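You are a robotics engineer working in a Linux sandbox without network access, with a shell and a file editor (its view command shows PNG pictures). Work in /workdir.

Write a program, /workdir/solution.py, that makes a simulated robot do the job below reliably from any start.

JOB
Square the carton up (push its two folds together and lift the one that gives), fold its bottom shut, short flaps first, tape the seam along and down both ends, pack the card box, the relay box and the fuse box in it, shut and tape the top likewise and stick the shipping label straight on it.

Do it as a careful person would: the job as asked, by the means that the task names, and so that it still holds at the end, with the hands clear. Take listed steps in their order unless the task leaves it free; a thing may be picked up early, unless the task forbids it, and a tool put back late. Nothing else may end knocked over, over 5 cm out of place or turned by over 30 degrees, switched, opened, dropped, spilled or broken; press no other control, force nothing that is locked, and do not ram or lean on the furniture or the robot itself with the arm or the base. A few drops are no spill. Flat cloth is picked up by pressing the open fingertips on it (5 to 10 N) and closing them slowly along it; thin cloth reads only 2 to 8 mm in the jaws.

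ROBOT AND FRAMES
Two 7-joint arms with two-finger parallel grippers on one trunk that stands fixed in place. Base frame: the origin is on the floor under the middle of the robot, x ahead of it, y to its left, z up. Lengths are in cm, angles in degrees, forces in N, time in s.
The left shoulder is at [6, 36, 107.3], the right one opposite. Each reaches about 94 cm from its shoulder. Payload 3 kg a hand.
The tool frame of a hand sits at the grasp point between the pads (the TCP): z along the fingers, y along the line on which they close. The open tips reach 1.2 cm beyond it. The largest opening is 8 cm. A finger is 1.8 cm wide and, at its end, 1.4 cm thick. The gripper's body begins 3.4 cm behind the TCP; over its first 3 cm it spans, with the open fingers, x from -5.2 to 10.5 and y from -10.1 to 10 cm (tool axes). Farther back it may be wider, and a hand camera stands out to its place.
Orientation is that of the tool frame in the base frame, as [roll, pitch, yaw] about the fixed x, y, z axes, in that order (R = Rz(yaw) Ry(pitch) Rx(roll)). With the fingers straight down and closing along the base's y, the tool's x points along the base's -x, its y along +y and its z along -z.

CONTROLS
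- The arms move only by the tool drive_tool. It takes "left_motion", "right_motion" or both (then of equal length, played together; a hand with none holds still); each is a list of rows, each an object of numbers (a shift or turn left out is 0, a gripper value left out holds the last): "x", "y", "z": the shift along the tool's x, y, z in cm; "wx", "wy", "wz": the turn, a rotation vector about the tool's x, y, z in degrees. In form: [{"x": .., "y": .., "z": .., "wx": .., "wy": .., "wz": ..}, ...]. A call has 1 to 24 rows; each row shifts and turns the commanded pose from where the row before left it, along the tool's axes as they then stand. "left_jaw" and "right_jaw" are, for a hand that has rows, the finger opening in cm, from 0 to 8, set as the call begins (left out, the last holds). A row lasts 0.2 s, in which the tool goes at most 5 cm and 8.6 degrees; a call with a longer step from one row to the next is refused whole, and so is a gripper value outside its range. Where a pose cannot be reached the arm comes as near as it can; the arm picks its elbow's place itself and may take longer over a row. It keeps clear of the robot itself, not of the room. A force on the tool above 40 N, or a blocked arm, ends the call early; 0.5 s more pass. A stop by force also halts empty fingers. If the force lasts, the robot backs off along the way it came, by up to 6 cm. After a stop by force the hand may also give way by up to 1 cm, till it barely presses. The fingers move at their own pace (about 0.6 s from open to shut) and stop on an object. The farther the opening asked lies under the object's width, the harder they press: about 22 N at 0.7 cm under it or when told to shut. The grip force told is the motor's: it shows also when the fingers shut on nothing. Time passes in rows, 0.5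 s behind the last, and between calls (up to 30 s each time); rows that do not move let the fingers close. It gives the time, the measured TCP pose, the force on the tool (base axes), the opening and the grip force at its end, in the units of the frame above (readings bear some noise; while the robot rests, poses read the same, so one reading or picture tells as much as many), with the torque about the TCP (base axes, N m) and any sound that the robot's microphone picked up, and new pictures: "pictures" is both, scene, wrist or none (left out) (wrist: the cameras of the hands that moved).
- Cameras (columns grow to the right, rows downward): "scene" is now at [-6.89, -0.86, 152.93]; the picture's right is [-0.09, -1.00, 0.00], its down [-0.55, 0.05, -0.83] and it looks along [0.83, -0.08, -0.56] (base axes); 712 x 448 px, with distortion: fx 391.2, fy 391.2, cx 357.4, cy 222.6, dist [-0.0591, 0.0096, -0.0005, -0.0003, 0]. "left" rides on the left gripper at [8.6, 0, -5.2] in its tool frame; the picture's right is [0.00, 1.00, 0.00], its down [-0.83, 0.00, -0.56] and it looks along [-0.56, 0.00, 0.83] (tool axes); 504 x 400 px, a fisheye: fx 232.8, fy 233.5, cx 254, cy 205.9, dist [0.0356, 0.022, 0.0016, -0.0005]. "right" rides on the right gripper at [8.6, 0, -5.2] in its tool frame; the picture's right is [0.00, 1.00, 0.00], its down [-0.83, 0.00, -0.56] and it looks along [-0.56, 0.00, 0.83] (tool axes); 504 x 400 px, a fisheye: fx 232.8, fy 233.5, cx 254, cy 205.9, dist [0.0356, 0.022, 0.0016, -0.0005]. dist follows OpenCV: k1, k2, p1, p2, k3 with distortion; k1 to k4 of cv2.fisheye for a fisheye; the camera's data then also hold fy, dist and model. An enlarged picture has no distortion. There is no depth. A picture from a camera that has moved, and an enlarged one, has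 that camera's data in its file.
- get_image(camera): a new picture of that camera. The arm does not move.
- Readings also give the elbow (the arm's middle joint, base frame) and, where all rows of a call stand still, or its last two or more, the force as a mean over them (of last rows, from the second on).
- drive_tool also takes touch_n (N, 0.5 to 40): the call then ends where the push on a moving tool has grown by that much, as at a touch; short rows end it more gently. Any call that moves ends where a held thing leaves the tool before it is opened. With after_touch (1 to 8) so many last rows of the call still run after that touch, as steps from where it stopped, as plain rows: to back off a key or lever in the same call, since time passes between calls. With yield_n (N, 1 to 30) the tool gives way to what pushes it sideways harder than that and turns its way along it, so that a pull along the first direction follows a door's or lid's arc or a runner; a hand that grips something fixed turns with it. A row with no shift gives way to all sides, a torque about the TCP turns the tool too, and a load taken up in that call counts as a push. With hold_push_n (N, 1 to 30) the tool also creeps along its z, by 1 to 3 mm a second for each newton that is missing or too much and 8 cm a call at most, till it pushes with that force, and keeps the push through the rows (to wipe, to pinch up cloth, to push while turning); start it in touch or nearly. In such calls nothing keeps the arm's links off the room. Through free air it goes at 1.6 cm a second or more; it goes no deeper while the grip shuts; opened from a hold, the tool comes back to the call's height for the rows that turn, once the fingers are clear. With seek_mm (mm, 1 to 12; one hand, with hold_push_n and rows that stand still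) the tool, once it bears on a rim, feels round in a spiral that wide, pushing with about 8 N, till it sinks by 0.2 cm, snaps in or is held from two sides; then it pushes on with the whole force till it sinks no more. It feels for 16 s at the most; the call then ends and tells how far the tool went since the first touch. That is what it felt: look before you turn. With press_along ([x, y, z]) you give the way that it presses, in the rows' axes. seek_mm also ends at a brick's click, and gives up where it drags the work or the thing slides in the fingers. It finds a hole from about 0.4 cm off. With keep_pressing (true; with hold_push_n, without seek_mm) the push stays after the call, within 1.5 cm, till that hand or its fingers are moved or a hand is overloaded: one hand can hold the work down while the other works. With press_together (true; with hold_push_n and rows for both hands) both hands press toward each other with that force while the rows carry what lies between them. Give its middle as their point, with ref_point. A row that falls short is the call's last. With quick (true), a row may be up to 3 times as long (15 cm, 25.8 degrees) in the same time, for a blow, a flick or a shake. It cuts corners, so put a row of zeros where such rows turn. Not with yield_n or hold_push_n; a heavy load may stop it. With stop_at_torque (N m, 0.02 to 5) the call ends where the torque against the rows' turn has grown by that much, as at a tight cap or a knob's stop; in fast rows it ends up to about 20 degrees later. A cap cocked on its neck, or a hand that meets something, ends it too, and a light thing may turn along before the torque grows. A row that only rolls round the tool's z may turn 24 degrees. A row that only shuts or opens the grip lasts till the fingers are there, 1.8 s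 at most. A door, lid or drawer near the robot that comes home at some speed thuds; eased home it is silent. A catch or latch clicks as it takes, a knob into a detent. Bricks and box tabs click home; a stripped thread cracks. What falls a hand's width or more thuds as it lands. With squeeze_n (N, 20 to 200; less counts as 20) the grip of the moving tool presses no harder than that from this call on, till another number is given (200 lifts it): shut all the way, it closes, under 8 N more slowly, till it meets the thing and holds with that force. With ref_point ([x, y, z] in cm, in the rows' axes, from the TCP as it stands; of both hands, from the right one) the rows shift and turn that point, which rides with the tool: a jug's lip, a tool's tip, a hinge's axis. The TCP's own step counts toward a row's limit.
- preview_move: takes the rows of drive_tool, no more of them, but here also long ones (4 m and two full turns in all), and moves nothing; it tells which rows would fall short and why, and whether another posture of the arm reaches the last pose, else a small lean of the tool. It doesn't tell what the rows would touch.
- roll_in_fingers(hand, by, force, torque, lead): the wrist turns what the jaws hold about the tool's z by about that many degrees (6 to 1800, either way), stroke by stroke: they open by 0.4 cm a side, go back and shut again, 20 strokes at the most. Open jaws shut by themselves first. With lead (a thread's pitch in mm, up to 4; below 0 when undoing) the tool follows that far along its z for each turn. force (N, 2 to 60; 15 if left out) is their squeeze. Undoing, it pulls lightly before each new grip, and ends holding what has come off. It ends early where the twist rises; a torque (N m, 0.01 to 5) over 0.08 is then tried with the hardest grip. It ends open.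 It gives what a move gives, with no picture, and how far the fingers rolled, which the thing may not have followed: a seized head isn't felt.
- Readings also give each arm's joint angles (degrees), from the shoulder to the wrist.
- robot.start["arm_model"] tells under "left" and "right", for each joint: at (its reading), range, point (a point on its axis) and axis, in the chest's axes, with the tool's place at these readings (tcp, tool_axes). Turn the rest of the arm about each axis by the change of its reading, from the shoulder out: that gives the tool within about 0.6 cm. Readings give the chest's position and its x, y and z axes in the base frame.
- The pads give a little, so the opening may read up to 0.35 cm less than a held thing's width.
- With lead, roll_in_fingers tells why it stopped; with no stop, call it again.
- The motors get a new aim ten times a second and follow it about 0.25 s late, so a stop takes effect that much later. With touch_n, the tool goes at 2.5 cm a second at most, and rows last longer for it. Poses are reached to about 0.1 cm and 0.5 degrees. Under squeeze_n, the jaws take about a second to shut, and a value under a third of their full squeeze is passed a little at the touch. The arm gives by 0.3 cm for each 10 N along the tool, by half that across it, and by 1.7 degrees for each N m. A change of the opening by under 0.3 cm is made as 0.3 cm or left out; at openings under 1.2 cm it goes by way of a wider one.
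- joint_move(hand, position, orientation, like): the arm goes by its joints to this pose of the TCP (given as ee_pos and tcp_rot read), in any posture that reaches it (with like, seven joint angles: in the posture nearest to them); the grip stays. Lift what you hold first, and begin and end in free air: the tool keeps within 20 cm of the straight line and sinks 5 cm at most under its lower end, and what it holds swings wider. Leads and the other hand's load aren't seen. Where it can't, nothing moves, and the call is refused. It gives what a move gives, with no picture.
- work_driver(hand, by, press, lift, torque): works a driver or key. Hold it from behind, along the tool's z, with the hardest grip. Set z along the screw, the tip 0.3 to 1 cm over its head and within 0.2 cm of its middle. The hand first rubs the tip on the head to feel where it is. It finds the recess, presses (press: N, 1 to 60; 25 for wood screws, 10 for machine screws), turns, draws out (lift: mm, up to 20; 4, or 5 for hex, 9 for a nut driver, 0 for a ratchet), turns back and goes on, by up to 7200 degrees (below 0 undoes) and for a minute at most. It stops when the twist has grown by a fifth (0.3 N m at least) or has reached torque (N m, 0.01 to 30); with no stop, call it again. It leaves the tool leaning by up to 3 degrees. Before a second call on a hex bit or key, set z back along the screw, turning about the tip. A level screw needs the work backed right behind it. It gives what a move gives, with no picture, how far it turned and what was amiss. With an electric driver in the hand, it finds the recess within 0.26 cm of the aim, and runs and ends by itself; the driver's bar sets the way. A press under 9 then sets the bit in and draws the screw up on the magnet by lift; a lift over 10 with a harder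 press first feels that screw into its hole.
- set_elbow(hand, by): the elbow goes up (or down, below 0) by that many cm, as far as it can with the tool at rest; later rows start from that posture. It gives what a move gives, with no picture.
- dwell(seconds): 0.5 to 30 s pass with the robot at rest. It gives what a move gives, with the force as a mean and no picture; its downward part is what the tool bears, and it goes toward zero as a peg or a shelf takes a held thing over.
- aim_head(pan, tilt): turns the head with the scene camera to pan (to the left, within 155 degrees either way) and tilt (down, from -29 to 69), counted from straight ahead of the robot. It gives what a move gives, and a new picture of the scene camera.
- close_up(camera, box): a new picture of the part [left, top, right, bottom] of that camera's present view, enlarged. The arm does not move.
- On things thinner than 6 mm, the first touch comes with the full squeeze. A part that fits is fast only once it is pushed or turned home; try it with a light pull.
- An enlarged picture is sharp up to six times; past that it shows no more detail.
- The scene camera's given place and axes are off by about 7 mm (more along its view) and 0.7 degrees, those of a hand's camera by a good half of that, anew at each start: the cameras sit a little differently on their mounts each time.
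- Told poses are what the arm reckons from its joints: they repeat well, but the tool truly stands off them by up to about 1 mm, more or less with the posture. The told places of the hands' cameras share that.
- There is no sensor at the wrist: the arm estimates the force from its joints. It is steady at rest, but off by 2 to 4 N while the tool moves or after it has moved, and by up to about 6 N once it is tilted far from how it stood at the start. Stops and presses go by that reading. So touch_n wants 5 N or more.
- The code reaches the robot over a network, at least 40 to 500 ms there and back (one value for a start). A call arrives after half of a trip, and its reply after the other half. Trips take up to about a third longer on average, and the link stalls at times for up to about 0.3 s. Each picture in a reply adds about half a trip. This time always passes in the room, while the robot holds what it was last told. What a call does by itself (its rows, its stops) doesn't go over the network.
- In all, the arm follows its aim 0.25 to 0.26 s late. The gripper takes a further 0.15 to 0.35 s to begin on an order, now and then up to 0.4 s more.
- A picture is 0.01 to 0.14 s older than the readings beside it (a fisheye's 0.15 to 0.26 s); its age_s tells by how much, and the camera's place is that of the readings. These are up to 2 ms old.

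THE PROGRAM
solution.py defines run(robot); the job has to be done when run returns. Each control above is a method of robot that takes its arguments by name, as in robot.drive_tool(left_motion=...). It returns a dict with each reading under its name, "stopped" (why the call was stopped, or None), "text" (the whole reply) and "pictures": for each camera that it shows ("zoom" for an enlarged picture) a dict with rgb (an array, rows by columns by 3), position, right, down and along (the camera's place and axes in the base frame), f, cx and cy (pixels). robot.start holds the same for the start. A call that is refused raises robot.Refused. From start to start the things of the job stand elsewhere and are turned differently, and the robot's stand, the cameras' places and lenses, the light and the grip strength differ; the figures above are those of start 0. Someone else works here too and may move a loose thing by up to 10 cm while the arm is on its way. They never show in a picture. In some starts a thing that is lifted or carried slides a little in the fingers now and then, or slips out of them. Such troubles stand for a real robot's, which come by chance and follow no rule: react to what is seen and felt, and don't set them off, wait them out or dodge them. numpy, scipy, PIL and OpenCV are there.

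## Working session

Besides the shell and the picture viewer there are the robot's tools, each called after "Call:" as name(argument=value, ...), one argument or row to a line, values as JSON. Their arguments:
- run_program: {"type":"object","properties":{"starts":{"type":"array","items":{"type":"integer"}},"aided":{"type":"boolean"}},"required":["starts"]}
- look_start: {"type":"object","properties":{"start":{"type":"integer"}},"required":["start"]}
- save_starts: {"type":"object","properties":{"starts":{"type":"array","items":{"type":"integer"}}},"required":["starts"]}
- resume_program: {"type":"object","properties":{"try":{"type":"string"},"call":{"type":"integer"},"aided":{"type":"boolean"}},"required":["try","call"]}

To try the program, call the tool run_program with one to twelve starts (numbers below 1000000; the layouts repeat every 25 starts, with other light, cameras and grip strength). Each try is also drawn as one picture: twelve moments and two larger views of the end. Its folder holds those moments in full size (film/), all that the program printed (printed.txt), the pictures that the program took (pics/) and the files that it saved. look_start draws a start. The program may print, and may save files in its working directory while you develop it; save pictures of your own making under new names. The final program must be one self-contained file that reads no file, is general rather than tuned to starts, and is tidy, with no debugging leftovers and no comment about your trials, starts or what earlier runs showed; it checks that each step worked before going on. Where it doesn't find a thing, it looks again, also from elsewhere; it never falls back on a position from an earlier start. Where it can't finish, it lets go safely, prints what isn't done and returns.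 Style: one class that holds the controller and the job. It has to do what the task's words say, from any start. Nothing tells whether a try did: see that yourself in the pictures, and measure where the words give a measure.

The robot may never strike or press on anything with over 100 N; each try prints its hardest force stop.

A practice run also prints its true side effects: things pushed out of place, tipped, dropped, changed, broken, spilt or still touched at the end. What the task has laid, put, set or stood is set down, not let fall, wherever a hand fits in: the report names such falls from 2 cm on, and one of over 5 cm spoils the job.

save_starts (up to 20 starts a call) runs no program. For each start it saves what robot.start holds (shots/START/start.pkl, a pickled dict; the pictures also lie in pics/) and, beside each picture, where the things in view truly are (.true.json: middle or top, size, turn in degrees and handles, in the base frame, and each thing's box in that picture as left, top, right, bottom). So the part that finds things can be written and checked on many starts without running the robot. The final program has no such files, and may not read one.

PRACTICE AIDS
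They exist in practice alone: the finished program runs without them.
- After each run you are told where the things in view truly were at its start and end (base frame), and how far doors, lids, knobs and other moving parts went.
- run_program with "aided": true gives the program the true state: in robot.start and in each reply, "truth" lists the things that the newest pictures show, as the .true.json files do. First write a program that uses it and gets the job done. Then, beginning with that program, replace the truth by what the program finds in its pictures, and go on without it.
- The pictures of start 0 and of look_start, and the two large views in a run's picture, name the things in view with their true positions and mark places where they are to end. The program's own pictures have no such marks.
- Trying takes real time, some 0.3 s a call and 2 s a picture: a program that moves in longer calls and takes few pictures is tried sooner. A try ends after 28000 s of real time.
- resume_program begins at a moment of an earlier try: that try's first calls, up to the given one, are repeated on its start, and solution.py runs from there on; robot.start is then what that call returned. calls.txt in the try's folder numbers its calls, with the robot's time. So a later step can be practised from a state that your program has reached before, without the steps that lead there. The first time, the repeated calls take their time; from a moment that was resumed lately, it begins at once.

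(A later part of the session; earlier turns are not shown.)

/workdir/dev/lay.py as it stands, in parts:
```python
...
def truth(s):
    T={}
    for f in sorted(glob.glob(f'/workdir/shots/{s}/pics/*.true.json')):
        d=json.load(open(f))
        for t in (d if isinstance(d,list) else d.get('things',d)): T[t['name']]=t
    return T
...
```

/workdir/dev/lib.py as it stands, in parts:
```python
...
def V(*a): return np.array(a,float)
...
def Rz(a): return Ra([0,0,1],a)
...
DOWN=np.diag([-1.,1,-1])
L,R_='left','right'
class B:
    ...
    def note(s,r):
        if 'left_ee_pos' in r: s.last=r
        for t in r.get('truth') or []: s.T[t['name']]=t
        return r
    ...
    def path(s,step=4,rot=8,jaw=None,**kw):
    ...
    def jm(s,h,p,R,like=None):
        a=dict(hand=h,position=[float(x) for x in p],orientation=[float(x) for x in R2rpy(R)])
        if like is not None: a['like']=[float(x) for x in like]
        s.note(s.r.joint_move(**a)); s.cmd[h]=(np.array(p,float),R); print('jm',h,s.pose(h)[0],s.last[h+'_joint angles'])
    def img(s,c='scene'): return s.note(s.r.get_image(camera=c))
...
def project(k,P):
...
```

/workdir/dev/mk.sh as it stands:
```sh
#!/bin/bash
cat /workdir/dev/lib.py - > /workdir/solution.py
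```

```bash
cd /workdir; for r in 024 028 029 032 034 035 038 039 040 042; do echo "=== $r"; awk '/^def run/{p=1} p' runs/${r}_start10/solution.py; done
```

```text
=== 024
def run(robot):
    b=B(robot); b.v=False
    beta=15
    Rt=Ry(-beta)@DOWN; tg=V(-5,-1.7,0.2)
    G0=Rz(10); c=V(75.7,-55.6,76.9); gp=c+G0@tg; gun=gunfn(22)
    RL=Ry(-35)@DOWN; hp=lambda z:(V(59,-14.1,z)-RL@V(.9,0,1.15),RL)
    b.path(right=[(V(66,-36,108),None),(V(68,-45,104),DOWN),(gp+V(0,0,12),G0@Rt),(gp+V(0,0,3),G0@Rt)],left=[(V(64,5,108),None),(V(58,-5,108),DOWN),hp(104)],jaw={R_:4.5,L:7})
    b.go(R_,gp,step=1.5); b.grip(R_,0); b.rel(R_,[0,0,0])
    b.rel(R_,[0,0,3],step=1); b.rel(R_,[0,5,22],step=3)
    b.go(L,*hp(92.6),step=1,pictures='scene'); print(b.F(L),flaps(b))
    b.go(R_,*gun([76,-14.2,99],0),pictures='both'); print(gtruth(b),b.last['right_joint angles'],b.F(R_))
    b.go(R_,*gun([77,-14.2,95],0),step=1); b.zoom([76,-14,95],14)
    for z in (94.3,94.0,93.7): b.go(R_,*gun([77,-14.2,z],0),step=.3); print(z,b.F(R_))
    for x in (74,70,67): b.go(R_,*gun([x,-14.2,93.7],0),step=.7); print(x,b.F(R_)); b.zoom([73,-14,95],14)
    b.go(R_,*gun([67,-14.2,97],0),step=.7); print(b.F(R_)); b.zoom([73,-14,95],14); b.img(L); b.img(R_); print(gtruth(b))
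=== 028
def run(robot):
    b=B(robot); b.v=False; gun=gunfn(16); Y=-14.1
    RL=Rz(-50)@Ry(-32)@DOWN; hp=lambda z:(V(58.5,Y,z)-RL@V(.9,0,1.15),RL)
    b.go(L,*hp(104),jaw=8); b.go(L,*hp(92.5),step=1,pictures='scene'); print(b.F(L),flaps(b))
    b.go(R_,*gun([76,Y,99],0),pictures='both'); print(gtruth(b),b.F(R_))
    def top(phi,z):
        b.go(R_,*gun([75,Y,96],phi),step=1); b.go(R_,*gun([75,Y,z],phi),step=.4); f=b.F(R_)
        b.go(R_,*gun([68,Y,z],phi),step=.7); f2=b.F(R_); b.go(R_,*gun([68,Y,97],phi),step=.7); print(phi,f,f2,b.F(R_)); b.zoom([72,Y,94],11)
    top(0,93.2); top(25,93.2); print(gtruth(b))
    n=V(-1,0,0); G=lambda x,z,phi=-88:gun([x,Y,z],phi,n=n)
    b.go(R_,*G(78,97)); b.go(R_,*G(81,97)); b.go(R_,*G(81,87),step=2); print(b.F(R_),b.pose(R_)[0]-b.cmd[R_][0])
    for x in (79.8,79.3,78.8): b.go(R_,*G(x,87),step=.3); print(x,b.F(R_),b.F(L))
    b.go(R_,*G(78.8,92.5),step=.7); print(b.F(R_),b.F(L))
    b.path(right=[G(78.5,93.3),G(77.7,93.6),G(70,93.6)],step=.7); print(b.F(R_),b.F(L)); b.go(R_,*G(70,97),step=.7); print(b.F(R_));b.zoom([72,Y,94],11);  print(gtruth(b))
=== 029
def run(robot):
    b=B(robot); b.v=False
    b.rel(L,[-3,3,8],step=1,pictures='scene'); print(flaps(b),b.F(R_))
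    b.go(L,V(52,16,104)); b.zoom([72,-14,94],10)
    b.go(L,*lookat(V(72,6,104),V(73,-14,93),V(0,0,1)),pictures='both'); b.zoom([73,-14,94],10,L)
    b.go(L,*lookat(V(86,3,101),V(78,-14,91),V(0,0,1)),pictures='both'); b.zoom([78,-14,91],10,L)
=== 032
def run(robot):
    b=B(robot); b.v=False; gun=gunfn(16); Y=-14.1
    RL=Rx(-35)@Rz(-90)@DOWN; hp=lambda z:(V(70,-8.3,z)-RL@V(.9,0,1.15),RL)
    b.go(L,V(62,10,108)); b.jm(L,V(64,8,108),RL,like=[0,30,20,100,-30,50,-70]); b.go(L,*hp(96),jaw=6); b.go(L,*hp(92.4),step=1); print(b.F(L))
    G=lambda x,z,lean:gun([x,Y,z],-lean)
    def m(*w,**kw):
        b.snd=''; b.path(right=[G(*a) for a in w],step=1,rot=4,**kw); print(w[-1],b.F(R_),b.F(L),b.last['right_moment'],b.last['right_grip_width'],b.snd)
    m((69,94.6,5),(69,93.6,5)); m((62,93.6,10)); m((54.5,93.6,15)); m((53.3,94,25),(52.4,93.3,40),(52.3,92,55),(52.3,91.6,60)); m((53.3,91.6,60)); m((53.3,89,60)); m((53.3,86.5,60)); print('n',robot._n)
    for lean in (52,46,40,34,28,22):
        m((53.1,86.5,lean))
        if 'snap' in b.snd: break
    m((51,86.5,lean)); m((48,88,lean)); m((46,95,lean));  m((46,100,lean)); b.go(R_,*gun([56,-36,105],0)); b.zoom([54,-14,90],12); print(gtruth(b),flaps(b))
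=== 034
def run(robot):
    b=B(robot); b.v=False; gun=gunfn(16); Y=-14.1
    n=V(-1,0,0); G=lambda x,z,phi=-88:gun([x,Y,z],phi,n=n)
    b.go(R_,*G(64,100)); b.go(R_,*G(78,98)); b.go(R_,*G(81,97)); b.go(R_,*G(81,87.5),step=2); f0=b.F(R_); print(f0,b.pose(R_)[0]-b.cmd[R_][0],b.last['right_joint angles'])
    for x in (80,79.5,79,78.6,78.2,77.8,77.4):
        b.snd=''; b.go(R_,*G(x,87.5),step=.3); b.go(R_,*G(x,90.5),step=.7); f=b.F(R_)-f0; m=b.last['right_moment']
        print(x,f,m,b.F(L),b.last['right_grip_width'],b.snd,b.pose(R_)[0]-b.cmd[R_][0])
        if 'rip' in b.snd: break
        b.go(R_,*G(x,87.5),step=.7)
    b.snd=''; b.go(R_,*G(x,92.3),step=.7);b.path(right=[G(79.6,92.6),G(79.6,93.6),G(78.6,94.3),G(77.7,93.6),G(72,93.6)],step=.7); print(b.snd,b.F(R_))
    b.go(R_,*G(71,105)); print(b.snd); b.go(R_,*gun([56,-36,105],0),pictures='scene'); print(gtruth(b),flaps(b))
    b.rel(L,[0,10,8]); b.go(L,*lookat(V(86,3,101),V(78,-14,91),V(0,0,1)),pictures='both'); b.zoom([78,-14,91],10,L)
=== 035
def run(robot):
    b=B(robot); b.v=False
    Rt=Ry(-15)@DOWN; tg=V(-5,-1.7,0.2); G0=Rz(10); gp=V(75.7,-55.6,76.9)+G0@tg
    b.go(L,V(70,12,106)); b.jm(L,V(60,12,108),DOWN,like=[20,9,5,110,0,61,25])
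    b.go(R_,gp+V(-5,5,22),G0@Rt); b.go(R_,gp+V(0,0,3),pictures='both'); print(gtruth(b),b.F(R_))
    for z in (1,.5,.2,0): b.go(R_,gp+V(0,0,z),step=.5); print(z,b.F(R_))
    b.grip(R_,5); b.rel(R_,[0,0,15],pictures='both'); print(gtruth(b))
    b.go(R_,V(60,-40,105),DOWN,jaw=7); b.grip(L,7)
    both=lambda c,rho,half:dict(left=[sq2(L,c,rho,half,25)],right=[sq2(R_,c,rho,half,25)])
    c=V(66.2,-14.1,87.0); U=V(0,0,1)
    b.path(**both(c+12*U,-90,14)); b.path(**both(c+12*U,-180,14)); b.path(**both(c,-180,11))
    for half in (9.2,8.8,8.5,8.25):
        b.path(**both(c,-180,half),step=.6); print(half,b.F(L),b.F(R_))
    b.path(**both(c+9*U,-180,8.25),step=2,pictures='scene'); print(b.F(L),b.F(R_),flaps(b))
    c2=V(68,-14.1,96)
    w=[both(c2,r,8.25) for r in range(-174,1,6)]
    b.path(left=[a[L][0] for a in w[:15]],right=[a[R_][0] for a in w[:15]],pictures='scene'); print(b.F(L),b.F(R_),flaps(b))
    b.path(left=[a[L][0] for a in w[15:]],right=[a[R_][0] for a in w[15:]],pictures='scene'); print(b.F(L),b.F(R_),flaps(b))
    b.path(**both(V(68,-14.1,82),0,8.25),step=2)
    for z in (81,80.5,80.2,79.9): b.path(**both(V(68,-14.1,z),0,8.25),step=.4); print(z,b.F(L),b.F(R_))
    b.path(**both(V(68,-14.1,z),0,12),step=1); b.path(**both(V(66,-14.1,100),0,18),pictures='scene'); print(flaps(b))
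    for t in b.last['truth']:
        if 'top' in t['name']: print(t['name'],t['pivot'],t['axis'])
    print(robot._n)
=== 038
def run(robot):
    b=B(robot); b.v=False
    c=V(66.4,-14.1,86.0); U=V(0,0,1)
    b.cmd={h:sq2(h,c+U,-180,8.25,25) for h in (L,R_)}
    both=lambda c,rho,half:dict(left=[sq2(L,c,rho,half,8)],right=[sq2(R_,c,rho,half,8)])
    b.path(left=[(b.cmd[L][0]+V(0,2.5,0),None)],right=[(b.cmd[R_][0]-V(0,2.5,0),None)],step=1)
    b.path(**both(c,-180,11)); b.path(**both(c,-180,8),step=.6); print(b.F(L),b.F(R_))
    b.path(**both(c+9*U,-180,8),step=2,pictures='scene'); print(b.F(L),b.F(R_),flaps(b))
    c2=V(68,-14.1,96)
    w=[both(c2,r,8) for r in range(-174,1,6)]
    b.path(left=[a[L][0] for a in w[:15]],right=[a[R_][0] for a in w[:15]],pictures='scene'); print(b.F(L),b.F(R_),flaps(b))
    b.path(left=[a[L][0] for a in w[15:]],right=[a[R_][0] for a in w[15:]],pictures='scene'); print(b.F(L),b.F(R_),flaps(b))
    b.path(**both(V(67,-14.1,82.5),0,8),step=2)
    for z in (81.5,81.2,80.9,80.6): b.path(**both(V(67,-14.1,z),0,8),step=.4); print(z,b.F(L),b.F(R_))
    b.path(**both(V(67,-14.1,z),0,12),step=1); b.path(**both(V(66,-14.1,102),0,18),pictures='scene'); print(flaps(b))
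    pv={}
    for t in b.last['truth']:
        if 'top' in t['name']: print(t['name'],t['pivot'],t['axis'])
    C=V(*b.T['carton inside']['top']); print(b.T['carton inside'],robot._n)
    def P(h,y,z,t=0):
        s=1 if h==L else -1; R=Rx(-s*t)@Rz(-s*90)@DOWN
        return V(C[0],C[1]+s*y,z)-R@V(0,0,1.15),R
    def f(*w):
        b.path(left=[P(L,*a) for a in w],right=[P(R_,*a) for a in w],step=2,pictures='scene',jaw={L:4,R_:4}); print(w[-1],b.F(L),b.F(R_),b.pose(L)[0]-b.cmd[L][0],flaps(b))
    f((14,102,25)); f((6.5,96,15)); f((6.5,90.5,15)); f((10,90.5,10)); f((13,89,10)); f((14.5,86,10)); f((14.5,84.3,10)); f((14.5,96,10))
=== 039
def run(robot):
    b=B(robot); b.v=False; C=V(67.15,-14.15,0); U=V(0,0,1)
    b.path(left=[(V(66,5,106),None),(V(62,15,104),DOWN)],right=[(V(66,-36,106),None),(V(55,-45,105),DOWN)],jaw={L:8})
    RP=Rz(90)@DOWN@Ry(16)
    def box(n): return [(t['centre'],t['yaw'],t['tilt']) for t in b.last['truth'] if t['name']==n]
    def pack(n,c,yaw,w,h,dx,roll,floor):
        R=Rz(yaw)@DOWN@Ry(16); g=V(c[0],c[1],74+h-.7)
        b.go(L,g+12*U,R,jaw=8); b.go(L,g,step=2); b.grip(L,w-1); b.rel(L,[0,0,0]); f=b.F(L); b.rel(L,[0,0,22]); print(n,b.last['left_grip_width'],b.last['left_finger_force'],b.F(L)-f)
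        R=Ry(-roll)@RP; t=math.radians(abs(roll)); z=floor+(h-.7)*math.cos(t)+w/2*math.sin(t)
        b.go(L,C+V(dx,0,100),R,pictures='both'); print(box(n),b.last['left_joint angles'])
        b.go(L,C+V(dx,0,z+2),step=2,touch_n=8); print(b.F(L),b.pose(L)[0])
        for d in (.6,.2): b.go(L,C+V(dx,0,z+d),step=.5); print(d,b.F(L))
        b.grip(L,w+1,pictures='wrist'); b.rel(L,[0,0,4.5],step=1.5,pictures='both'); print(box(n),flaps(b)[-34:])
    pack('card box',(68,35),4,5.4,3.6,2.8,20,74.7)
    b.go(L,C+V(-1,0,82),RP,jaw=0); b.go(L,C+V(-1,0,77.3),step=1.5); print(b.F(L)); b.grip(L,8); b.go(L,C+V(.9,0,77.3),step=.7); print(b.F(L))
    b.go(L,C+V(0,0,77.3)); b.go(L,C+V(0,0,100),pictures='both'); print(box('card box'),flaps(b)[-34:])
    pack('relay box',(65.6,23.7),89,4.8,2.8,0,0,74.4); b.go(L,C+V(0,0,100))
    pack('fuse box',(79.4,20.5),182,4.2,3.2,0,0,77.2); b.go(L,C+V(0,0,100),pictures='both')
=== 040
def run(robot):
    b=B(robot); b.v=False; C=V(67.3,-14.0,0); U=V(0,0,1)
    RR={L:Rz(-90)@DOWN,R_:Rz(90)@DOWN}; sg={L:-1,R_:1}
    b.go(L,V(60,5,108)); b.jm(L,V(52,0,108),RR[L],like=[0,10,0,115,0,55,-60])
    def fk(h,out,z): return C+V(sg[h]*(12.2+out),0,83.9+z+1.15),RR[h]
    def f(*w,**kw):
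        b.path(left=[fk(L,*a) for a in w],right=[fk(R_,*a) for a in w],pictures='scene',**kw); print(w[-1],b.F(L),b.F(R_),b.pose(R_)[0]-b.cmd[R_][0],flaps(b)[-70:])
    b.go(R_,V(74,-28,104),RR[R_]); f((2.2,12),jaw={L:0,R_:0}); f((2.2,6.3),step=1.5); f((2.2,6.3),jaw={L:8,R_:8}); f((2,3.5),(2,-2.5),step=1); f((2,9),step=2)
    def P(h,y,z,t,dx=0):
        s=1 if h==L else -1; R=Rx(-s*t)@Rz(-s*90)@DOWN
        return V(C[0]+dx,C[1]+s*y,z)-R@V(0,0,1.15),R
    def arc(h,th,r,t,dx=0):
        a=math.radians(th); k=.9*abs(math.cos(math.radians(th+t)))+.2
        return P(h,8.65-r*math.sin(a)+k*math.cos(a),84.3+r*math.cos(a)+k*math.sin(a),t,dx)
    b.path(left=[(V(50,0,102),None),P(L,22,98,40,-5),P(L,18,88,60,-5)],jaw={L:6})
    b.path(right=[(V(76,-16,98),None),P(R_,1.5,92,15)]); b.go(R_,*P(R_,1.5,83.3,15),step=1,pictures='both'); print(b.F(R_),flaps(b)[-70:])
    for ths in (((-55,7),(-40,7),(-20,7)),((0,6.7),),((15,6.3),),((30,6),),((45,5.5),(60,5)),((75,5),)):
        b.path(left=[arc(L,th,r,60 if th<40 else 55,-5) for th,r in ths],step=1,pictures='scene'); print(ths[-1],b.F(L),b.F(R_),b.pose(L)[0]-b.cmd[L][0],flaps(b)[-70:])
    b.path(right=[P(R_,2.5,90,15),P(R_,6,98,20),P(R_,22,98,35),P(R_,18,88,50)],step=2,pictures='scene',jaw={R_:8}); print(b.F(L),flaps(b)[-70:])
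    b.go(L,*arc(L,90,5,50,-5),step=1,pictures='scene'); print(b.F(L),flaps(b)[-70:])
    for ths in (((-55,7),(-40,7),(-20,7),(0,6.7),(15,6.3)),((30,6),(45,5.5),(60,5)),((75,5),(90,5))):
        b.path(right=[arc(R_,th,r,50,2) for th,r in ths],step=1,pictures='scene'); print(ths[-1],b.F(L),b.F(R_),b.pose(R_)[0]-b.cmd[R_][0],flaps(b)[-70:])
    b.path(left=[arc(L,t,5,50,-5) for t in (70,50,30)],right=[arc(R_,t,5,50,2) for t in (70,50,30)],step=1.5,pictures='scene'); print(flaps(b)[-70:])
=== 042
def run(robot):
    b=B(robot); b.v=False
    def lab(s): print(s,[(t['centre'],t['yaw'],t['tilt'],t['foot_top_z']) for t in b.last.get('truth',[]) if t['name']=='shipping label'],b.F(L),b.last['left_grip_width'],b.last['left_finger_force'],heard(b))
    R=pinch(-60,30,-1); g=V(81.3,14.6,81.6); a=V(.5,-.866,0)
    b.go(L,V(55,20,102)); b.jm(L,g-6*a+V(0,0,10),R,like=[-19,36,28,104,79,34,-36]); b.go(L,g-5*a,jaw=3,step=2,pictures='both'); lab('pre')
    b.go(L,g,step=1,pictures='both'); lab('in')
    b.grip(L,0); b.rel(L,[0,0,0],pictures='both'); lab('shut'); b.zoom(g+V(4,-3,0),12)
    b.rel(L,[0,0,8],step=1,pictures='both'); lab('up'); b.zoom(g+V(4,-3,6),12)
    b.go(L,V(72,10,92),pinch(-60,5,-1),pictures='both'); lab('level'); b.zoom(V(76,7,92),12); print(robot._n)
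    b.go(L,V(81.3,14.6,84),pinch(-60,20,-1),step=2,pictures='both'); lab('back')
    b.grip(L,2,pictures='both'); lab('open'); b.zoom(g+V(4,-3,0),12)
    b.rel(L,-4*a,step=.7,pictures='both'); lab('out'); b.zoom(g+V(4,-3,0),12)
```

```bash
cd /workdir; cat dev/ana.py dev/kin.py dev/lay.py dev/sheet.py; ls shots/3/pics; cat shots/3/pics/*scene.true.json | head -c 3500
```

```text
import sys; sys.path.insert(0,'/workdir/dev')
from lib import *
import json,glob,os
def runp(r):
    return max(glob.glob('/workdir/runs/*'),key=os.path.getmtime) if r=='last' else glob.glob(f'/workdir/runs/{r}*')[0]
def load(r,n):
    f=sorted(glob.glob(f'{runp(r)}/pics/{n}*.png'))[0]; k=json.load(open(f[:-4]+'.json'))
    k={a:(np.array(b) if isinstance(b,list) else b) for a,b in k.items()}; k['rgb']=cv2.imread(f)[...,::-1].copy(); return k
def ortho(k,o,ex,ey,xr,yr,res):
    xs=np.arange(xr[0],xr[1],res); ys=np.arange(yr[1],yr[0],-res); X,Y=np.meshgrid(xs,ys)
    P=np.array(o)+X[...,None]*ex+Y[...,None]*ey; uv=project(k,P.reshape(-1,3)).reshape(*X.shape,2).astype(np.float32)
    return cv2.remap(k['rgb'],uv[...,0],uv[...,1],cv2.INTER_CUBIC)
def grid(m,xr,yr,res,st=1):
    m=m.copy(); o=m.copy()
    for x in range(math.ceil(xr[0]),int(xr[1])+1):
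        if x%st==0: c=int(round((x-xr[0])/res)); cv2.line(o,(c,0),(c,m.shape[0]),(0,255,255),1); cv2.putText(m,str(x),(c+1,10),0,.35,(255,255,0),1)
    for y in range(math.ceil(yr[0]),int(yr[1])+1):
        if y%st==0: c=int(round((yr[1]-y)/res)); cv2.line(o,(0,c),(m.shape[1],c),(0,255,255),1); cv2.putText(m,str(y),(1,c-1),0,.35,(255,255,0),1)
    return cv2.addWeighted(m,.75,o,.25,0)
def save(m,n='s'): cv2.imwrite(f'/workdir/pics/{n}.png',np.ascontiguousarray(m[...,::-1]))
def ray(k,uv):
    uv=np.array(uv,float).reshape(-1,1,2); K=np.array([[k['f'],0,k['cx']],[0,k.get('fy',k['f']),k['cy']],[0,0,1]])
    if k.get('model')=='fisheye': n=cv2.fisheye.undistortPoints(uv,K,np.array(k['dist'],float))
    else: n=cv2.undistortPoints(uv,K,None if k.get('dist') is None else np.array(k['dist'],float))
    n=n.reshape(-1,2); return n[:,:1]*k['right']+n[:,1:]*k['down']+k['along']
def onz(k,uv,z):
    d=ray(k,uv); return k['position']+d*((z-k['position'][2])/d[:,2:])
import sys; sys.path.insert(0,'/workdir/dev')
from lib import *
import pickle
AM=pickle.load(open('/workdir/shots/0/start.pkl','rb'))['arm_model']; CH=V(0,0,107.3)
def rv(a,t):
    K=np.array([[0,-a[2],a[1]],[a[2],0,-a[0]],[-a[1],a[0],0]]); return np.eye(3)+math.sin(t)*K+(1-math.cos(t))*K@K
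def fk(h,q):
    m=AM[h]; R=np.eye(3); t=np.zeros(3); pts=[];ax=[]
    for i in range(7):
        a=unit(m['axis'][i]); p=np.array(m['point'][i]); pts.append(R@p+t+CH); ax.append(R@a)
        Q=rv(a,math.radians(q[i]-m['at'][i])); t=t+R@(p-Q@p); R=R@Q
    return R@np.array(m['tcp'])+t+CH, R@np.array(m['tool_axes']).T, np.array(pts), np.array(ax)
def ik(h,p,R,q0=None,it=150,null=.15):
    m=AM[h]; lo,hi=np.array(m['range']).T; q=np.array(m['at'] if q0 is None else q0,float); mid=(lo+hi)/2
    for k in range(it):
        pp,RR,pts,ax=fk(h,q); e=np.r_[p-pp,20*Rot.from_matrix(R@RR.T).as_rotvec()]
        J=np.vstack([np.cross(ax,pp-pts).T,20*ax.T]); Jp=J.T@np.linalg.inv(J@J.T+4*np.eye(6))
        s=(q-mid)/((hi-lo)/2); g=-s**7*(null if k<it-30 else 0)
        dq=np.degrees(Jp@e+(np.eye(7)-np.linalg.pinv(J)@J)@g); dq*=min(1,8/max(1e-9,abs(dq).max())); q=np.clip(q+dq,lo,hi)
        if abs(dq).max()<.01 and np.linalg.norm(e)<.02: break
    pp,RR,pts,ax=fk(h,q); return q,np.linalg.norm(p-pp),ang(R,RR),pts
def show(h,ways,q=None,n=6,tag=''):
    q=np.array(AM[h]['at'] if q is None else q,float)
    for p,R in ways:
        p0,R0=fk(h,q)[:2]; r=Rot.from_matrix(R0.T@R).as_rotvec()
        for j in range(1,n+1): q,e,a,pts=ik(h,p0+(np.array(p)-p0)*j/n,R0@Rot.from_rotvec(r*j/n).as_matrix(),q,it=60 if j<n else 150)
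        print(tag,h[0],np.round(p,0),'q',np.round(q).astype(int),'err %.1f %.0f'%(e,a),'elb',np.round(pts[3]).astype(int),'wr',np.round(pts[4]).astype(int))
    return q
import sys; sys.path.insert(0,'/workdir/dev')
from lib import *
import json,glob
def truth(s):
    T={}
    for f in sorted(glob.glob(f'/workdir/shots/{s}/pics/*.true.json')):
        d=json.load(open(f))
        for t in (d if isinstance(d,list) else d.get('things',d)): T[t['name']]=t
    return T
def rect(c,sz,yaw):
    R=Rz(yaw)[:2,:2]; return np.array([V(*c[:2])+R@V(a*sz[0]/2,b*sz[1]/2) for a,b in((1,1),(1,-1),(-1,-1),(-1,1))])
if __name__=='__main__':
    ims=[]
    for s in range(25):
        T=truth(s); m=np.full((150,290,3),255,np.uint8); px=lambda P:np.int32(np.stack([(50-P[...,1])*2.2,(112-P[...,0])*2.2],-1))
        cv2.line(m,tuple(px(V(54.5,50))),tuple(px(V(54.5,-90))),(200,200,200)); cv2.line(m,tuple(px(V(45,0))),tuple(px(V(110,0))),(200,200,200))
        ci=T.get('carton inside'); yaw=ci['yaw']; ex=Rz(yaw)@V(1,0,0); ey=Rz(yaw)@V(0,1,0); c=V(*ci['top'])+4.5*ey
        cv2.polylines(m,[px(rect(c+8.5*ex,(41,27.4),yaw))],1,(30,90,160),1)
        lf=c-12*ex
        for n,col in (('card box',(0,0,0)),('relay box',(200,100,0)),('fuse box',(0,190,220)),('label feeder',(120,120,120)),('shipping label',(0,200,0)),('red tape gun',(0,0,255))):
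            if n in T: cv2.polylines(m,[px(rect(T[n]['centre'],T[n]['size'],T[n]['yaw']))],1,col,1)
        cv2.putText(m,'%d d=%.0f'%(s,np.hypot(lf[0]-6,lf[1]-36)),(2,12),0,.45,(0,0,0),1); m[-1]=0; m[:,-1]=0; ims.append(m)
    cv2.imwrite('/workdir/pics/s.png',np.vstack([np.hstack(ims[i*5:i*5+5]) for i in range(5)]))
import sys,cv2,glob,numpy as np,os
# sheet.py RUN cols width name...   (names: prefixes in pics/ or film/)
run=sys.argv[1]; 
if run=='last': run=max(glob.glob('/workdir/runs/*'),key=os.path.getmtime)
else: run=glob.glob(f'/workdir/runs/{run}*')[0]
cols=int(sys.argv[2]); w=int(sys.argv[3]); fs=[]
for n in sys.argv[4:]:
    if n.startswith('f'): fs+=sorted(glob.glob(f'{run}/film/{n[1:]}*.png'))
    else: fs+=[f for f in sorted(glob.glob(f'{run}/pics/{n}*.png')) if not os.path.basename(f).startswith('000') or n.startswith('000')]
ims=[]
for f in fs:
    m=cv2.imread(f); s=w/m.shape[1]; m=cv2.resize(m,None,fx=s,fy=s,interpolation=cv2.INTER_AREA if s<1 else cv2.INTER_CUBIC)
    cv2.putText(m,os.path.basename(f)[:-4],(3,14),0,0.5,(0,255,255),1); ims.append(m)
rows=[]
for i in range(0,len(ims),cols):
    h=max(m.shape[0] for m in ims[i:i+cols]); r=np.zeros((h,w*cols,3),np.uint8)
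    for j,m in enumerate(ims[i:i+cols]): r[:m.shape[0],j*w:j*w+m.shape[1]]=m[:,:w]
    rows.append(r)
cv2.imwrite('/workdir/pics/s.png',np.vstack(rows)); print(run,len(ims))
000_left.json
000_left.png
000_left.true.json
000_right.json
000_right.png
000_right.true.json
000_scene.json
000_scene.png
000_scene.true.json
{"time_s": 0.0, "things": [{"name": "carton", "centre": [73.8, -18.5, 74.2], "size": [24.0, 10.1, 0.4], "yaw": -90.0, "tilt": 0, "foot_top_z": [74.0, 74.3]}, {"name": "card box", "centre": [68.3, 0.0, 75.8], "size": [15.0, 5.4, 3.6], "yaw": 4.0, "tilt": 0, "foot_top_z": [74.0, 77.6], "box": [354, 210, 376, 256]}, {"name": "carton inside", "top": [69.3, -18.5, 82.8], "size": [22.8, 15.8], "yaw": -90.0}, {"name": "relay box", "centre": [67.3, 8.5, 75.4], "size": [10.5, 4.8, 2.8], "yaw": -4.0, "tilt": 0, "foot_top_z": [74.0, 76.8], "box": [323, 219, 345, 253]}, {"name": "fuse box", "centre": [59.5, 19.2, 75.6], "size": [8.5, 4.2, 3.2], "yaw": 5.0, "tilt": 0, "foot_top_z": [74.0, 77.2], "box": [283, 238, 302, 270]}, {"name": "shipping label", "centre": [86.8, 6.0, 81.5], "size": [7.6, 11.4, 0.0], "yaw": -90.0, "tilt": 0, "foot_top_z": [81.4, 81.6], "box": [333, 166, 359, 189]}, {"name": "carton back bottom flap", "centre": [64.4, -35.5, 75.2], "handles": [[60.9, -39.4, 75.2]], "moves": "turns", "axis": [0.0, -1.0, 0.0], "pivot": [68.7, -35.5, 75.2], "now": 0.0, "shut_open": [90.0, 0.0], "box": [447, 235, 537, 262]}, {"name": "carton front bottom flap", "centre": [64.4, -18.5, 74.2], "handles": [[60.9, -14.6, 74.2]], "moves": "turns", "axis": [0.0, 1.0, 0.0], "pivot": [68.7, -18.5, 74.2], "now": 0.0, "shut_open": [90.0, 0.0], "box": [388, 237, 474, 262]}, {"name": "carton left bottom flap", "centre": [64.8, -15.0, 74.9], "handles": [[61.3, -17.7, 75.0]], "moves":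 "turns", "axis": [0.0, -1.0, 0.03], "pivot": [69.1, -15.0, 74.9], "now": 0.0, "shut_open": [90.0, 0.0], "box": [388, 234, 449, 257]}, {"name": "carton back wall", "centre": [73.8, -35.5, 75.2], "moves": "turns", "axis": [-1.0, 0.0, 0.0], "pivot": [73.8, -47.5, 75.0], "now": 178.0, "shut_open": [90.0, 0.0], "box": [441, 211, 529, 238]}, {"name": "carton right bottom flap", "centre": [64.8, -39.0, 74.5], "handles": [[61.3, -36.3, 74.4]], "moves": "turns", "axis": [0.0, 1.0, -0.03], "pivot": [69.1, -39.0, 74.5], "now": -0.0, "shut_open": [90.0, 0.0], "box": [476, 259, 506, 261]}, {"name": "carton left wall", "centre": [73.8, -15.0, 74.9], "moves": "turns", "axis": [-1.0, 0.0, 0.0], "pivot": [73.8, -23.5, 75.0], "now": 2.0, "shut_open": [90.0, 0.0], "box": [386, 212, 446, 235]}, {"name": "carton back top flap", "centre": [83.2, -35.5, 75.2], "handles": [[86.7, -35.5, 75.2]], "moves": "turns", "axis": [0.0, 1.0, 0.0], "pivot": [78.9, -35.5, 75.2], "now": 0.0, "shut_open": [90.0, 0.0], "box": [439, 194, 518, 214]}, {"name": "carton front top flap", "centre": [83.2, -18.5, 74.2], "handles": [[86.7, -18.5, 74.2]], "moves": "turns", "axis": [0.0, -1.0, 0.0], "pivot": [78.9, -18.5, 74.2], "now": 0.0, "shut_open": [90.0, 0.0], "box": [386, 195, 442, 212]}, {"name": "carton left top flap", "centre": [82.8, -15.0, 74.9], "handles": [[86.3, -15.0, 74.9]], "moves": "turns", "axis": [0.0, 1.0, -0.03], "pivot": [78.5, -15.0, 74.9], "now": 0.0, "shut_open": [90.0, 0.0], "box": [387, 195, 441, 212]}]}
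```

View /workdir/start0/pics/000_scene.png

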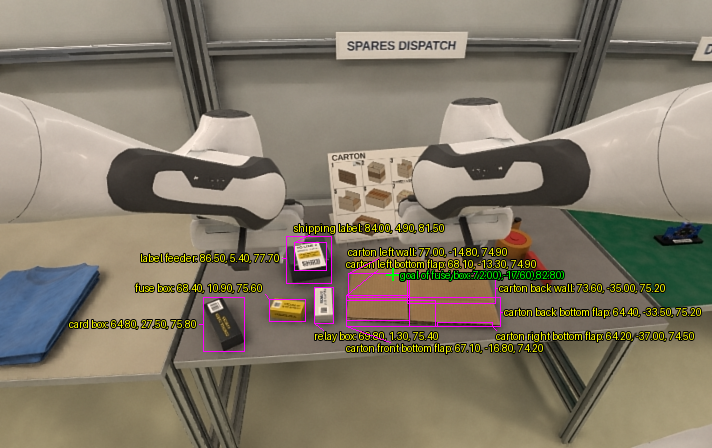

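```bash
cd /workdir; python3 dev/lay.py; python3 - <<'E'
import sys; sys.path.insert(0,'dev')
from lay import *
for s in range(25):
    T=truth(s); o='%2d '%s
    for n in ('carton','card box','relay box','fuse box','label feeder','red tape gun'):
        t=T.get(n)
        o+=' %s(%.0f,%.0f,%.0f)'%(n[:4],t['centre'][0],t['centre'][1],t['yaw']) if t else ' %s(-)'%n[:4]
    print(o)
E
```

```text
 0  cart(-) card(65,28,29) rela(70,1,-180) fuse(68,11,76) labe(86,5,-79) red (-)
 1  cart(-) card(71,-4,-173) rela(79,15,-67) fuse(69,14,149) labe(-) red (-)
 2  cart(75,-18,-106) card(67,1,3) rela(67,8,-4) fuse(72,20,-163) labe(89,8,-77) red (-)
 3  cart(74,-18,-90) card(68,0,4) rela(67,8,-4) fuse(60,19,5) labe(-) red (-)
 4  cart(70,-20,-75) card(68,-2,-2) rela(70,14,-9) fuse(69,24,-81) labe(92,3,-118) red (81,-56,0)
 5  cart(-) card(67,21,-10) rela(70,12,1) fuse(92,18,-4) labe(-) red (77,-56,9)
 6  cart(66,-23,-87) card(70,-1,2) rela(68,25,-122) fuse(63,9,-171) labe(90,4,-55) red (-)
 7  cart(72,-17,-73) card(65,4,12) rela(74,13,2) fuse(74,27,69) labe(88,13,-101) red (78,-54,32)
 8  cart(73,-32,-78) card(67,9,-179) rela(62,-2,4) fuse(82,12,134) labe(89,-4,-98) red (-)
 9  cart(74,-28,-90) card(77,-8,92) rela(82,10,-93) fuse(64,6,-100) labe(-) red (-)
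10  cart(74,-14,-90) card(68,5,4) rela(66,24,89) fuse(79,20,2) labe(-) red (76,-56,10)
11  cart(66,-20,-87) card(72,1,16) rela(69,10,0) fuse(68,20,-36) labe(92,10,-70) red (-)
12  cart(74,-18,-90) card(68,0,4) rela(62,17,14) fuse(77,23,-42) labe(89,6,-90) red (-)
13  cart(72,-27,-94) card(66,-6,1) rela(69,5,78) fuse(66,19,-103) labe(89,-4,-100) red (-)
14  cart(69,-22,-94) card(64,-0,-177) rela(69,8,-4) fuse(69,21,-135) labe(86,9,-100) red (-)
15  cart(-) card(65,-7,178) rela(67,4,-4) fuse(68,20,157) labe(89,1,-90) red (-)
16  cart(70,-27,-82) card(69,2,-50) rela(85,20,153) fuse(68,18,85) labe(-) red (-)
17  cart(71,-28,-94) card(72,-7,0) rela(63,2,-10) fuse(77,17,-41) labe(88,-2,-89) red (-)
18  cart(70,-27,-89) card(74,-6,11) rela(65,4,12) fuse(78,13,27) labe(91,-2,-70) red (-)
19  cart(76,-31,-111) card(65,-10,6) rela(63,-1,-20) fuse(74,15,-116) labe(89,-4,-70) red (-)
20  cart(74,-18,-90) card(68,0,4) rela(80,20,-148) fuse(62,20,165) labe(89,6,-90) red (76,-61,10)
21  cart(72,-17,-85) card(74,0,0) rela(66,14,85) fuse(74,20,-112) labe(88,12,-83) red (-)
22  cart(75,-23,-97) card(76,4,74) rela(63,13,135) fuse(69,24,167) labe(91,8,-80) red (-)
23  cart(72,-27,-86) card(74,-9,0) rela(72,2,-1) fuse(76,18,-156) labe(90,-3,-72) red (-)
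24  cart(-) card(71,7,88) rela(74,23,-90) fuse(62,9,106) labe(-) red (-)
```

View /workdir/pics/s.png

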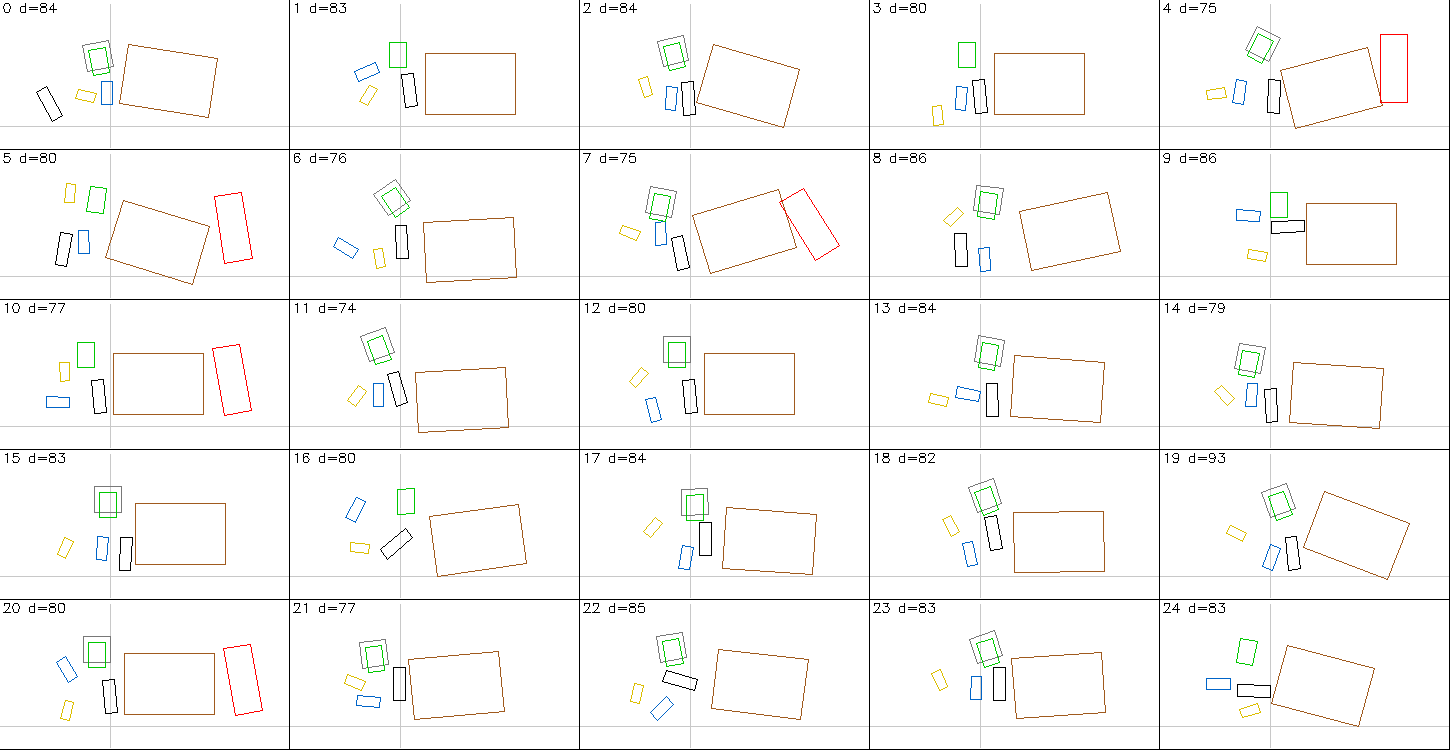

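```bash
cd /workdir
python3 - <<'E'
import cv2,numpy as np
print(cv2.__version__)
ims=[]
for s in (1,2,4,6,8,9,13,16,19,21,22,24):
    m=cv2.imread(f'shots/{s}/pics/000_scene.png'); m=cv2.resize(m,None,fx=.66,fy=.66,interpolation=cv2.INTER_AREA); cv2.putText(m,str(s),(3,14),0,.5,(0,255,255),1); ims.append(m)
cv2.imwrite('pics/s.png',np.vstack([np.hstack(ims[i*3:i*3+3]) for i in range(4)]))
E
nproc; free -g | head -2; tail -30 runs/042_start10/calls.txt | cut -c1-200 | tail -5; ls runs/042_start10 runs/042_start10/pics | head -30
```

```text
4.12.0
2
               total        used        free      shared  buff/cache   available
Mem:               3           0           3           0           0           3
307 725.0 s drive_tool
308 727.4 s drive_tool
309 727.8 s close_up
310 729.9 s drive_tool
311 730.4 s close_up
runs/042_start10:
calls.txt
film
film.png
pics
printed.txt
solution.py

runs/042_start10/pics:
361_zoom.json
361_zoom.png
364_left.json
364_left.png
364_scene.json
364_scene.png
365_left.json
365_left.png
365_scene.json
365_scene.png
367_left.json
367_left.png
367_scene.json
367_scene.png
368_scene.json
368_scene.png
369_zoom.json
369_zoom.png
370_left.json
370_left.png
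370_scene.json
```

View /workdir/pics/s.png

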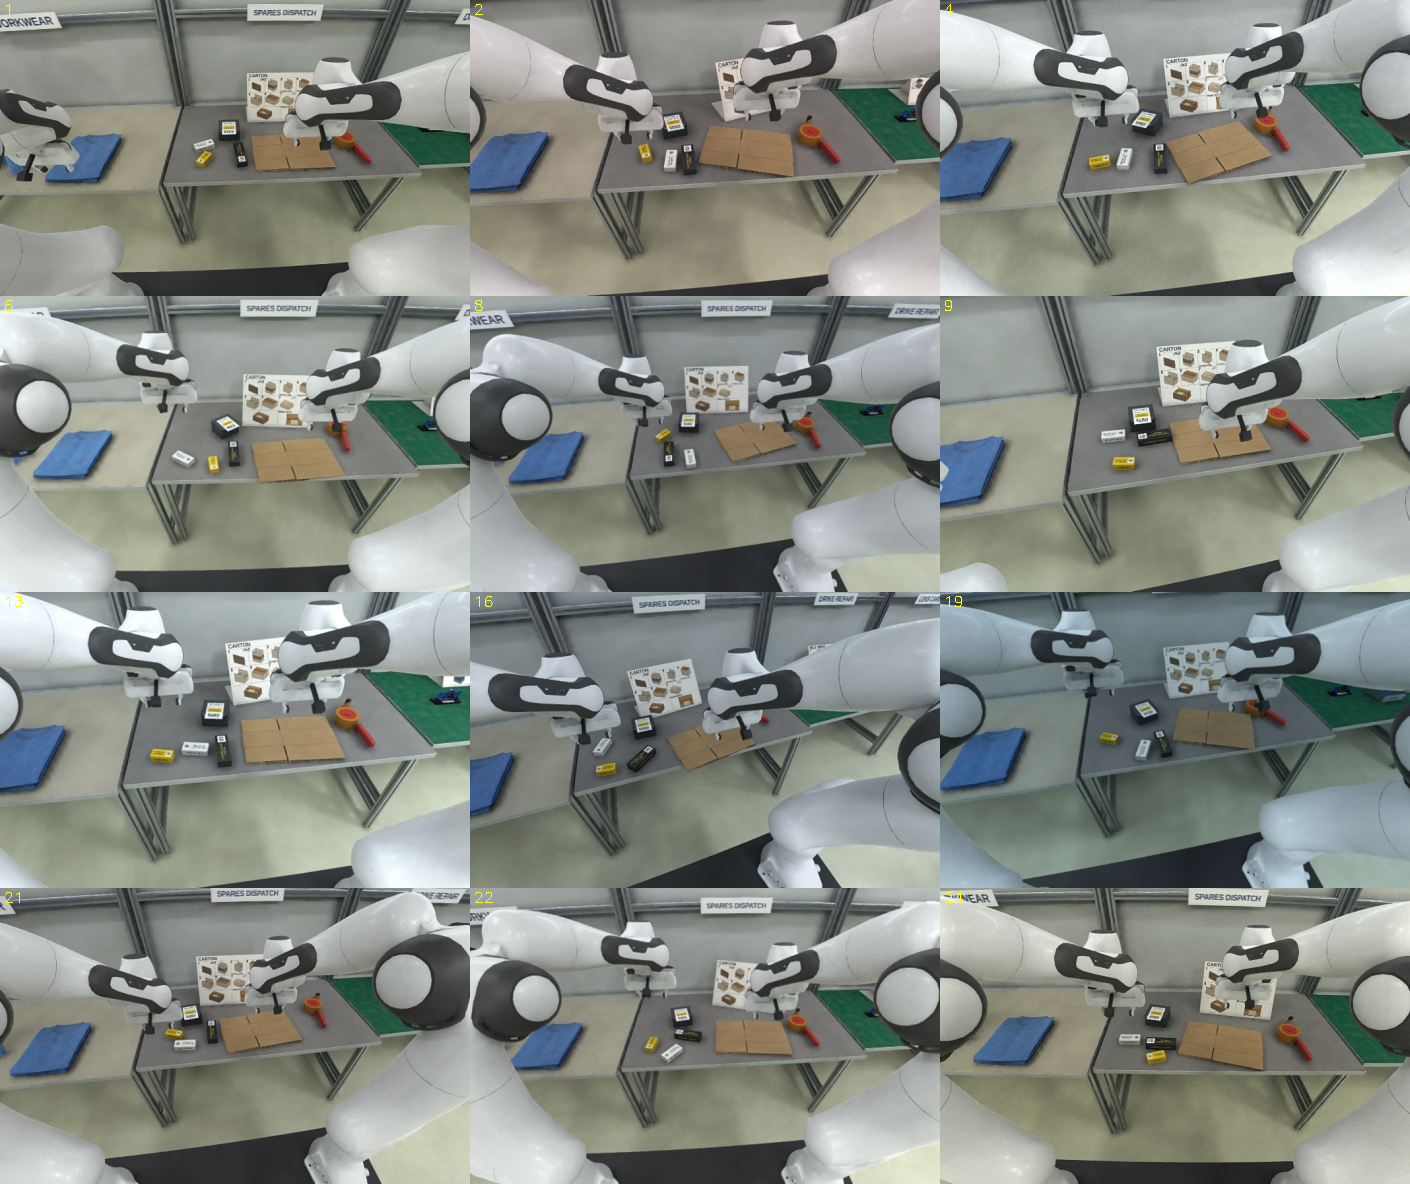

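```bash
cd /workdir; dev/mk.sh <<'E'
import pickle
def run(robot):
    b=B(robot); b.v=False; D={}
    def keep(n,r,c):
        k=dict(r['pictures'][c]); k['rgb']=cv2.imencode('.png',k['rgb'])[1]; D[n]=k
    def like(h,p,yaw):
        az=math.degrees(math.atan2(p[1]-(36 if h==L else -36),p[0]-6)); return [-az,0,0,115,0,60,yaw-az]
    def to(h,p,yaw): b.jm(h,p,Rz(yaw)@DOWN,like=like(h,p,yaw))
    to(L,V(42,52,110),0); to(R_,V(42,-60,110),0)
    r=b.note(robot.aim_head(pan=-14,tilt=42)); keep('head',r,'scene'); k=r['pictures']['scene']
    def zoom(n,pts):
        uv=project(k,pts); H,W=k['rgb'].shape[:2]; lo=np.clip(uv.min(0),0,[W,H]); hi=np.clip(uv.max(0),0,[W,H])
        keep(n,b.note(robot.close_up(camera='scene',box=[int(x) for x in (*lo,*hi)])),'zoom')
    zoom('zl',[(x,y,z) for x in (52,98) for y in (-12,46) for z in (74,82)])
    zoom('zc',[(x,y,z) for x in (50,98) for y in (-62,2) for z in (74,82)])
    zoom('zr',[(x,y,z) for x in (56,98) for y in (-84,-44) for z in (74,82)])
    for h,views in ((L,(((66,6,106),0),((66,-2,98),-90),((70,-8,106),-170))),(R_,(((66,-48,106),0),((70,-40,98),90),((74,-30,106),-170)))):
        for i,(p,yaw) in enumerate(views):
            try: to(h,V(*p),yaw)
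            except robot.Refused as e: print('refused',h,i,e); continue
            robot.dwell(seconds=.5); keep(h+str(i),b.img(h),h)
        to(h,V(42,52 if h==L else -60,110),0)
    pickle.dump((D,b.T),open('survey.pkl','wb'))
    print({n:cv2.imdecode(k['rgb'],1).shape for n,k in D.items()})
E
```

```text
(no output)
```

Call:
run_program(
  starts=[19],
  aided=true,
)

```text
start 19: the program ran to its end; ended at 39 s after 26 calls; force stops 0; side effects: none; picture: runs/043_start19/film.png
truly, at the start (base frame, cm): carton middle [76.1, -31.2, 74.2], turned -111.0 degrees; card box middle [65.1, -10.3, 75.8], turned 6.0 degrees; carton inside top [71.9, -29.6, 82.8], turned -111.0 degrees; relay box middle [63.2, -0.8, 75.4], turned -20.0 degrees; fuse box middle [74.0, 15.2, 75.6], turned -116.0 degrees; shipping label middle [86.6, -4.7, 81.5], turned -70.0 degrees; carton back bottom flap middle [61.3, -43.8, 75.2], turned to 0.0 degrees (shut 90.0, open 0.0); carton right bottom flap middle [60.5, -47.2, 74.5], turned to -0.0 degrees (shut 90.0, open 0.0); label feeder middle [89.0, -3.9, 77.7], turned -70.0 degrees; carton front bottom flap middle [67.3, -27.9, 74.2], turned to 0.0 degrees (shut 90.0, open 0.0); carton left bottom flap middle [68.9, -24.7, 74.9], turned to 0.0 degrees (shut 90.0, open 0.0); carton back wall middle [70.1, -47.1, 75.2], turned to 178.0 degrees (shut 90.0, open 0.0)
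truly, at the end (base frame, cm): carton middle [76.1, -31.2, 74.2], turned -111.0 degrees; card box middle [65.1, -10.3, 75.8], turned 6.0 degrees; carton inside top [71.9, -29.6, 82.8], turned -111.0 degrees; relay box middle [63.2, -0.8, 75.4], turned -20.0 degrees; fuse box middle [74.0, 15.2, 75.6], turned -116.0 degrees; shipping label middle [86.6, -4.7, 81.5], turned -70.0 degrees; carton right bottom flap middle [60.5, -47.2, 74.5], turned to -0.0 degrees (shut 90.0, open 0.0); carton back bottom flap middle [61.3, -43.8, 75.2], turned to 0.0 degrees (shut 90.0, open 0.0)
truly, parts that move: carton back bottom flap turns from 90 (shut) to 0 (open) degrees: 0 at the start, 0 to 0 on the way, 0 at the end; carton right bottom flap turns from 90 (shut) to 0 (open) degrees: -0 at the start, -0 to -0 on the way, -0 at the end; carton front bottom flap turns from 90 (shut) to 0 (open) degrees: 0 at the start, 0 to 0 on the way, 0 at the end; carton left bottom flap turns from 90 (shut) to 0 (open) degrees: 0 at the start, 0 to 0 on the way, 0 at the end; carton back wall turns from 90 (shut) to 0 (open) degrees: 178 at the start, 178 to 178 on the way, 178 at the end; carton left wall turns from 90 (shut) to 0 (open) degrees: 2 at the start, 2 to 2 on the way, 2 at the end; carton left top flap turns from 90 (shut) to 0 (open) degrees: 0 at the start, 0 to 0 on the way, 0 at the end; carton front top flap turns from 90 (shut) to 0 (open) degrees: 0 at the start, 0 to 0 on the way, 0 at the end
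jm left [ 41.98  52.01 109.99] [-25.3, -28.5, 1.2, 142.9, 0.6, 65.5, -24.5]
jm right [ 42. -60. 110.] [16.3, -30.5, -44.3, 135.7, -22.1, 68.7, -15.6]
jm left [ 65.99   5.98 106.01] [30.5, 22.3, -4.7, 89.8, 1.8, 68.0, 25.6]
jm left [65.99 -2.01 98.01] [30.9, 33.6, 1.8, 83.9, -1.3, 62.5, -57.0]
jm left [ 70.    -8.04 106.04] [33.3, 52.8, 3.0, 39.2, -2.5, 87.8, -135.0]
jm left [ 41.95  52.01 110.  ] [-24.6, -28.5, 0.4, 142.8, 0.5, 65.6, -24.2]
jm right [ 66.03 -48.02 105.98] [-4.4, 11.5, -7.4, 105.4, 1.6, 63.0, -12.3]
jm right [ 70.   -40.03  98.04] [-64.4, 78.0, 95.3, 98.1, -77.5, 93.4, -55.3]
jm right [ 73.99 -30.   106.02] [-15.6, 26.8, 25.8, 85.7, -11.7, 70.4, -178.1]
jm right [ 41.96 -60.   110.02] [16.0, -30.5, -43.9, 135.8, -22.2, 68.6, -15.3]
{'head': (448, 712, 3), 'zl': (449, 712, 3), 'zc': (449, 712, 3), 'zr': (449, 712, 3), 'left0': (400, 504, 3), 'left1': (400, 504, 3), 'left2': (400, 504, 3), 'right0': (400, 504, 3), 'right1': (400, 504, 3), 'right2': (400, 504, 3)}
```

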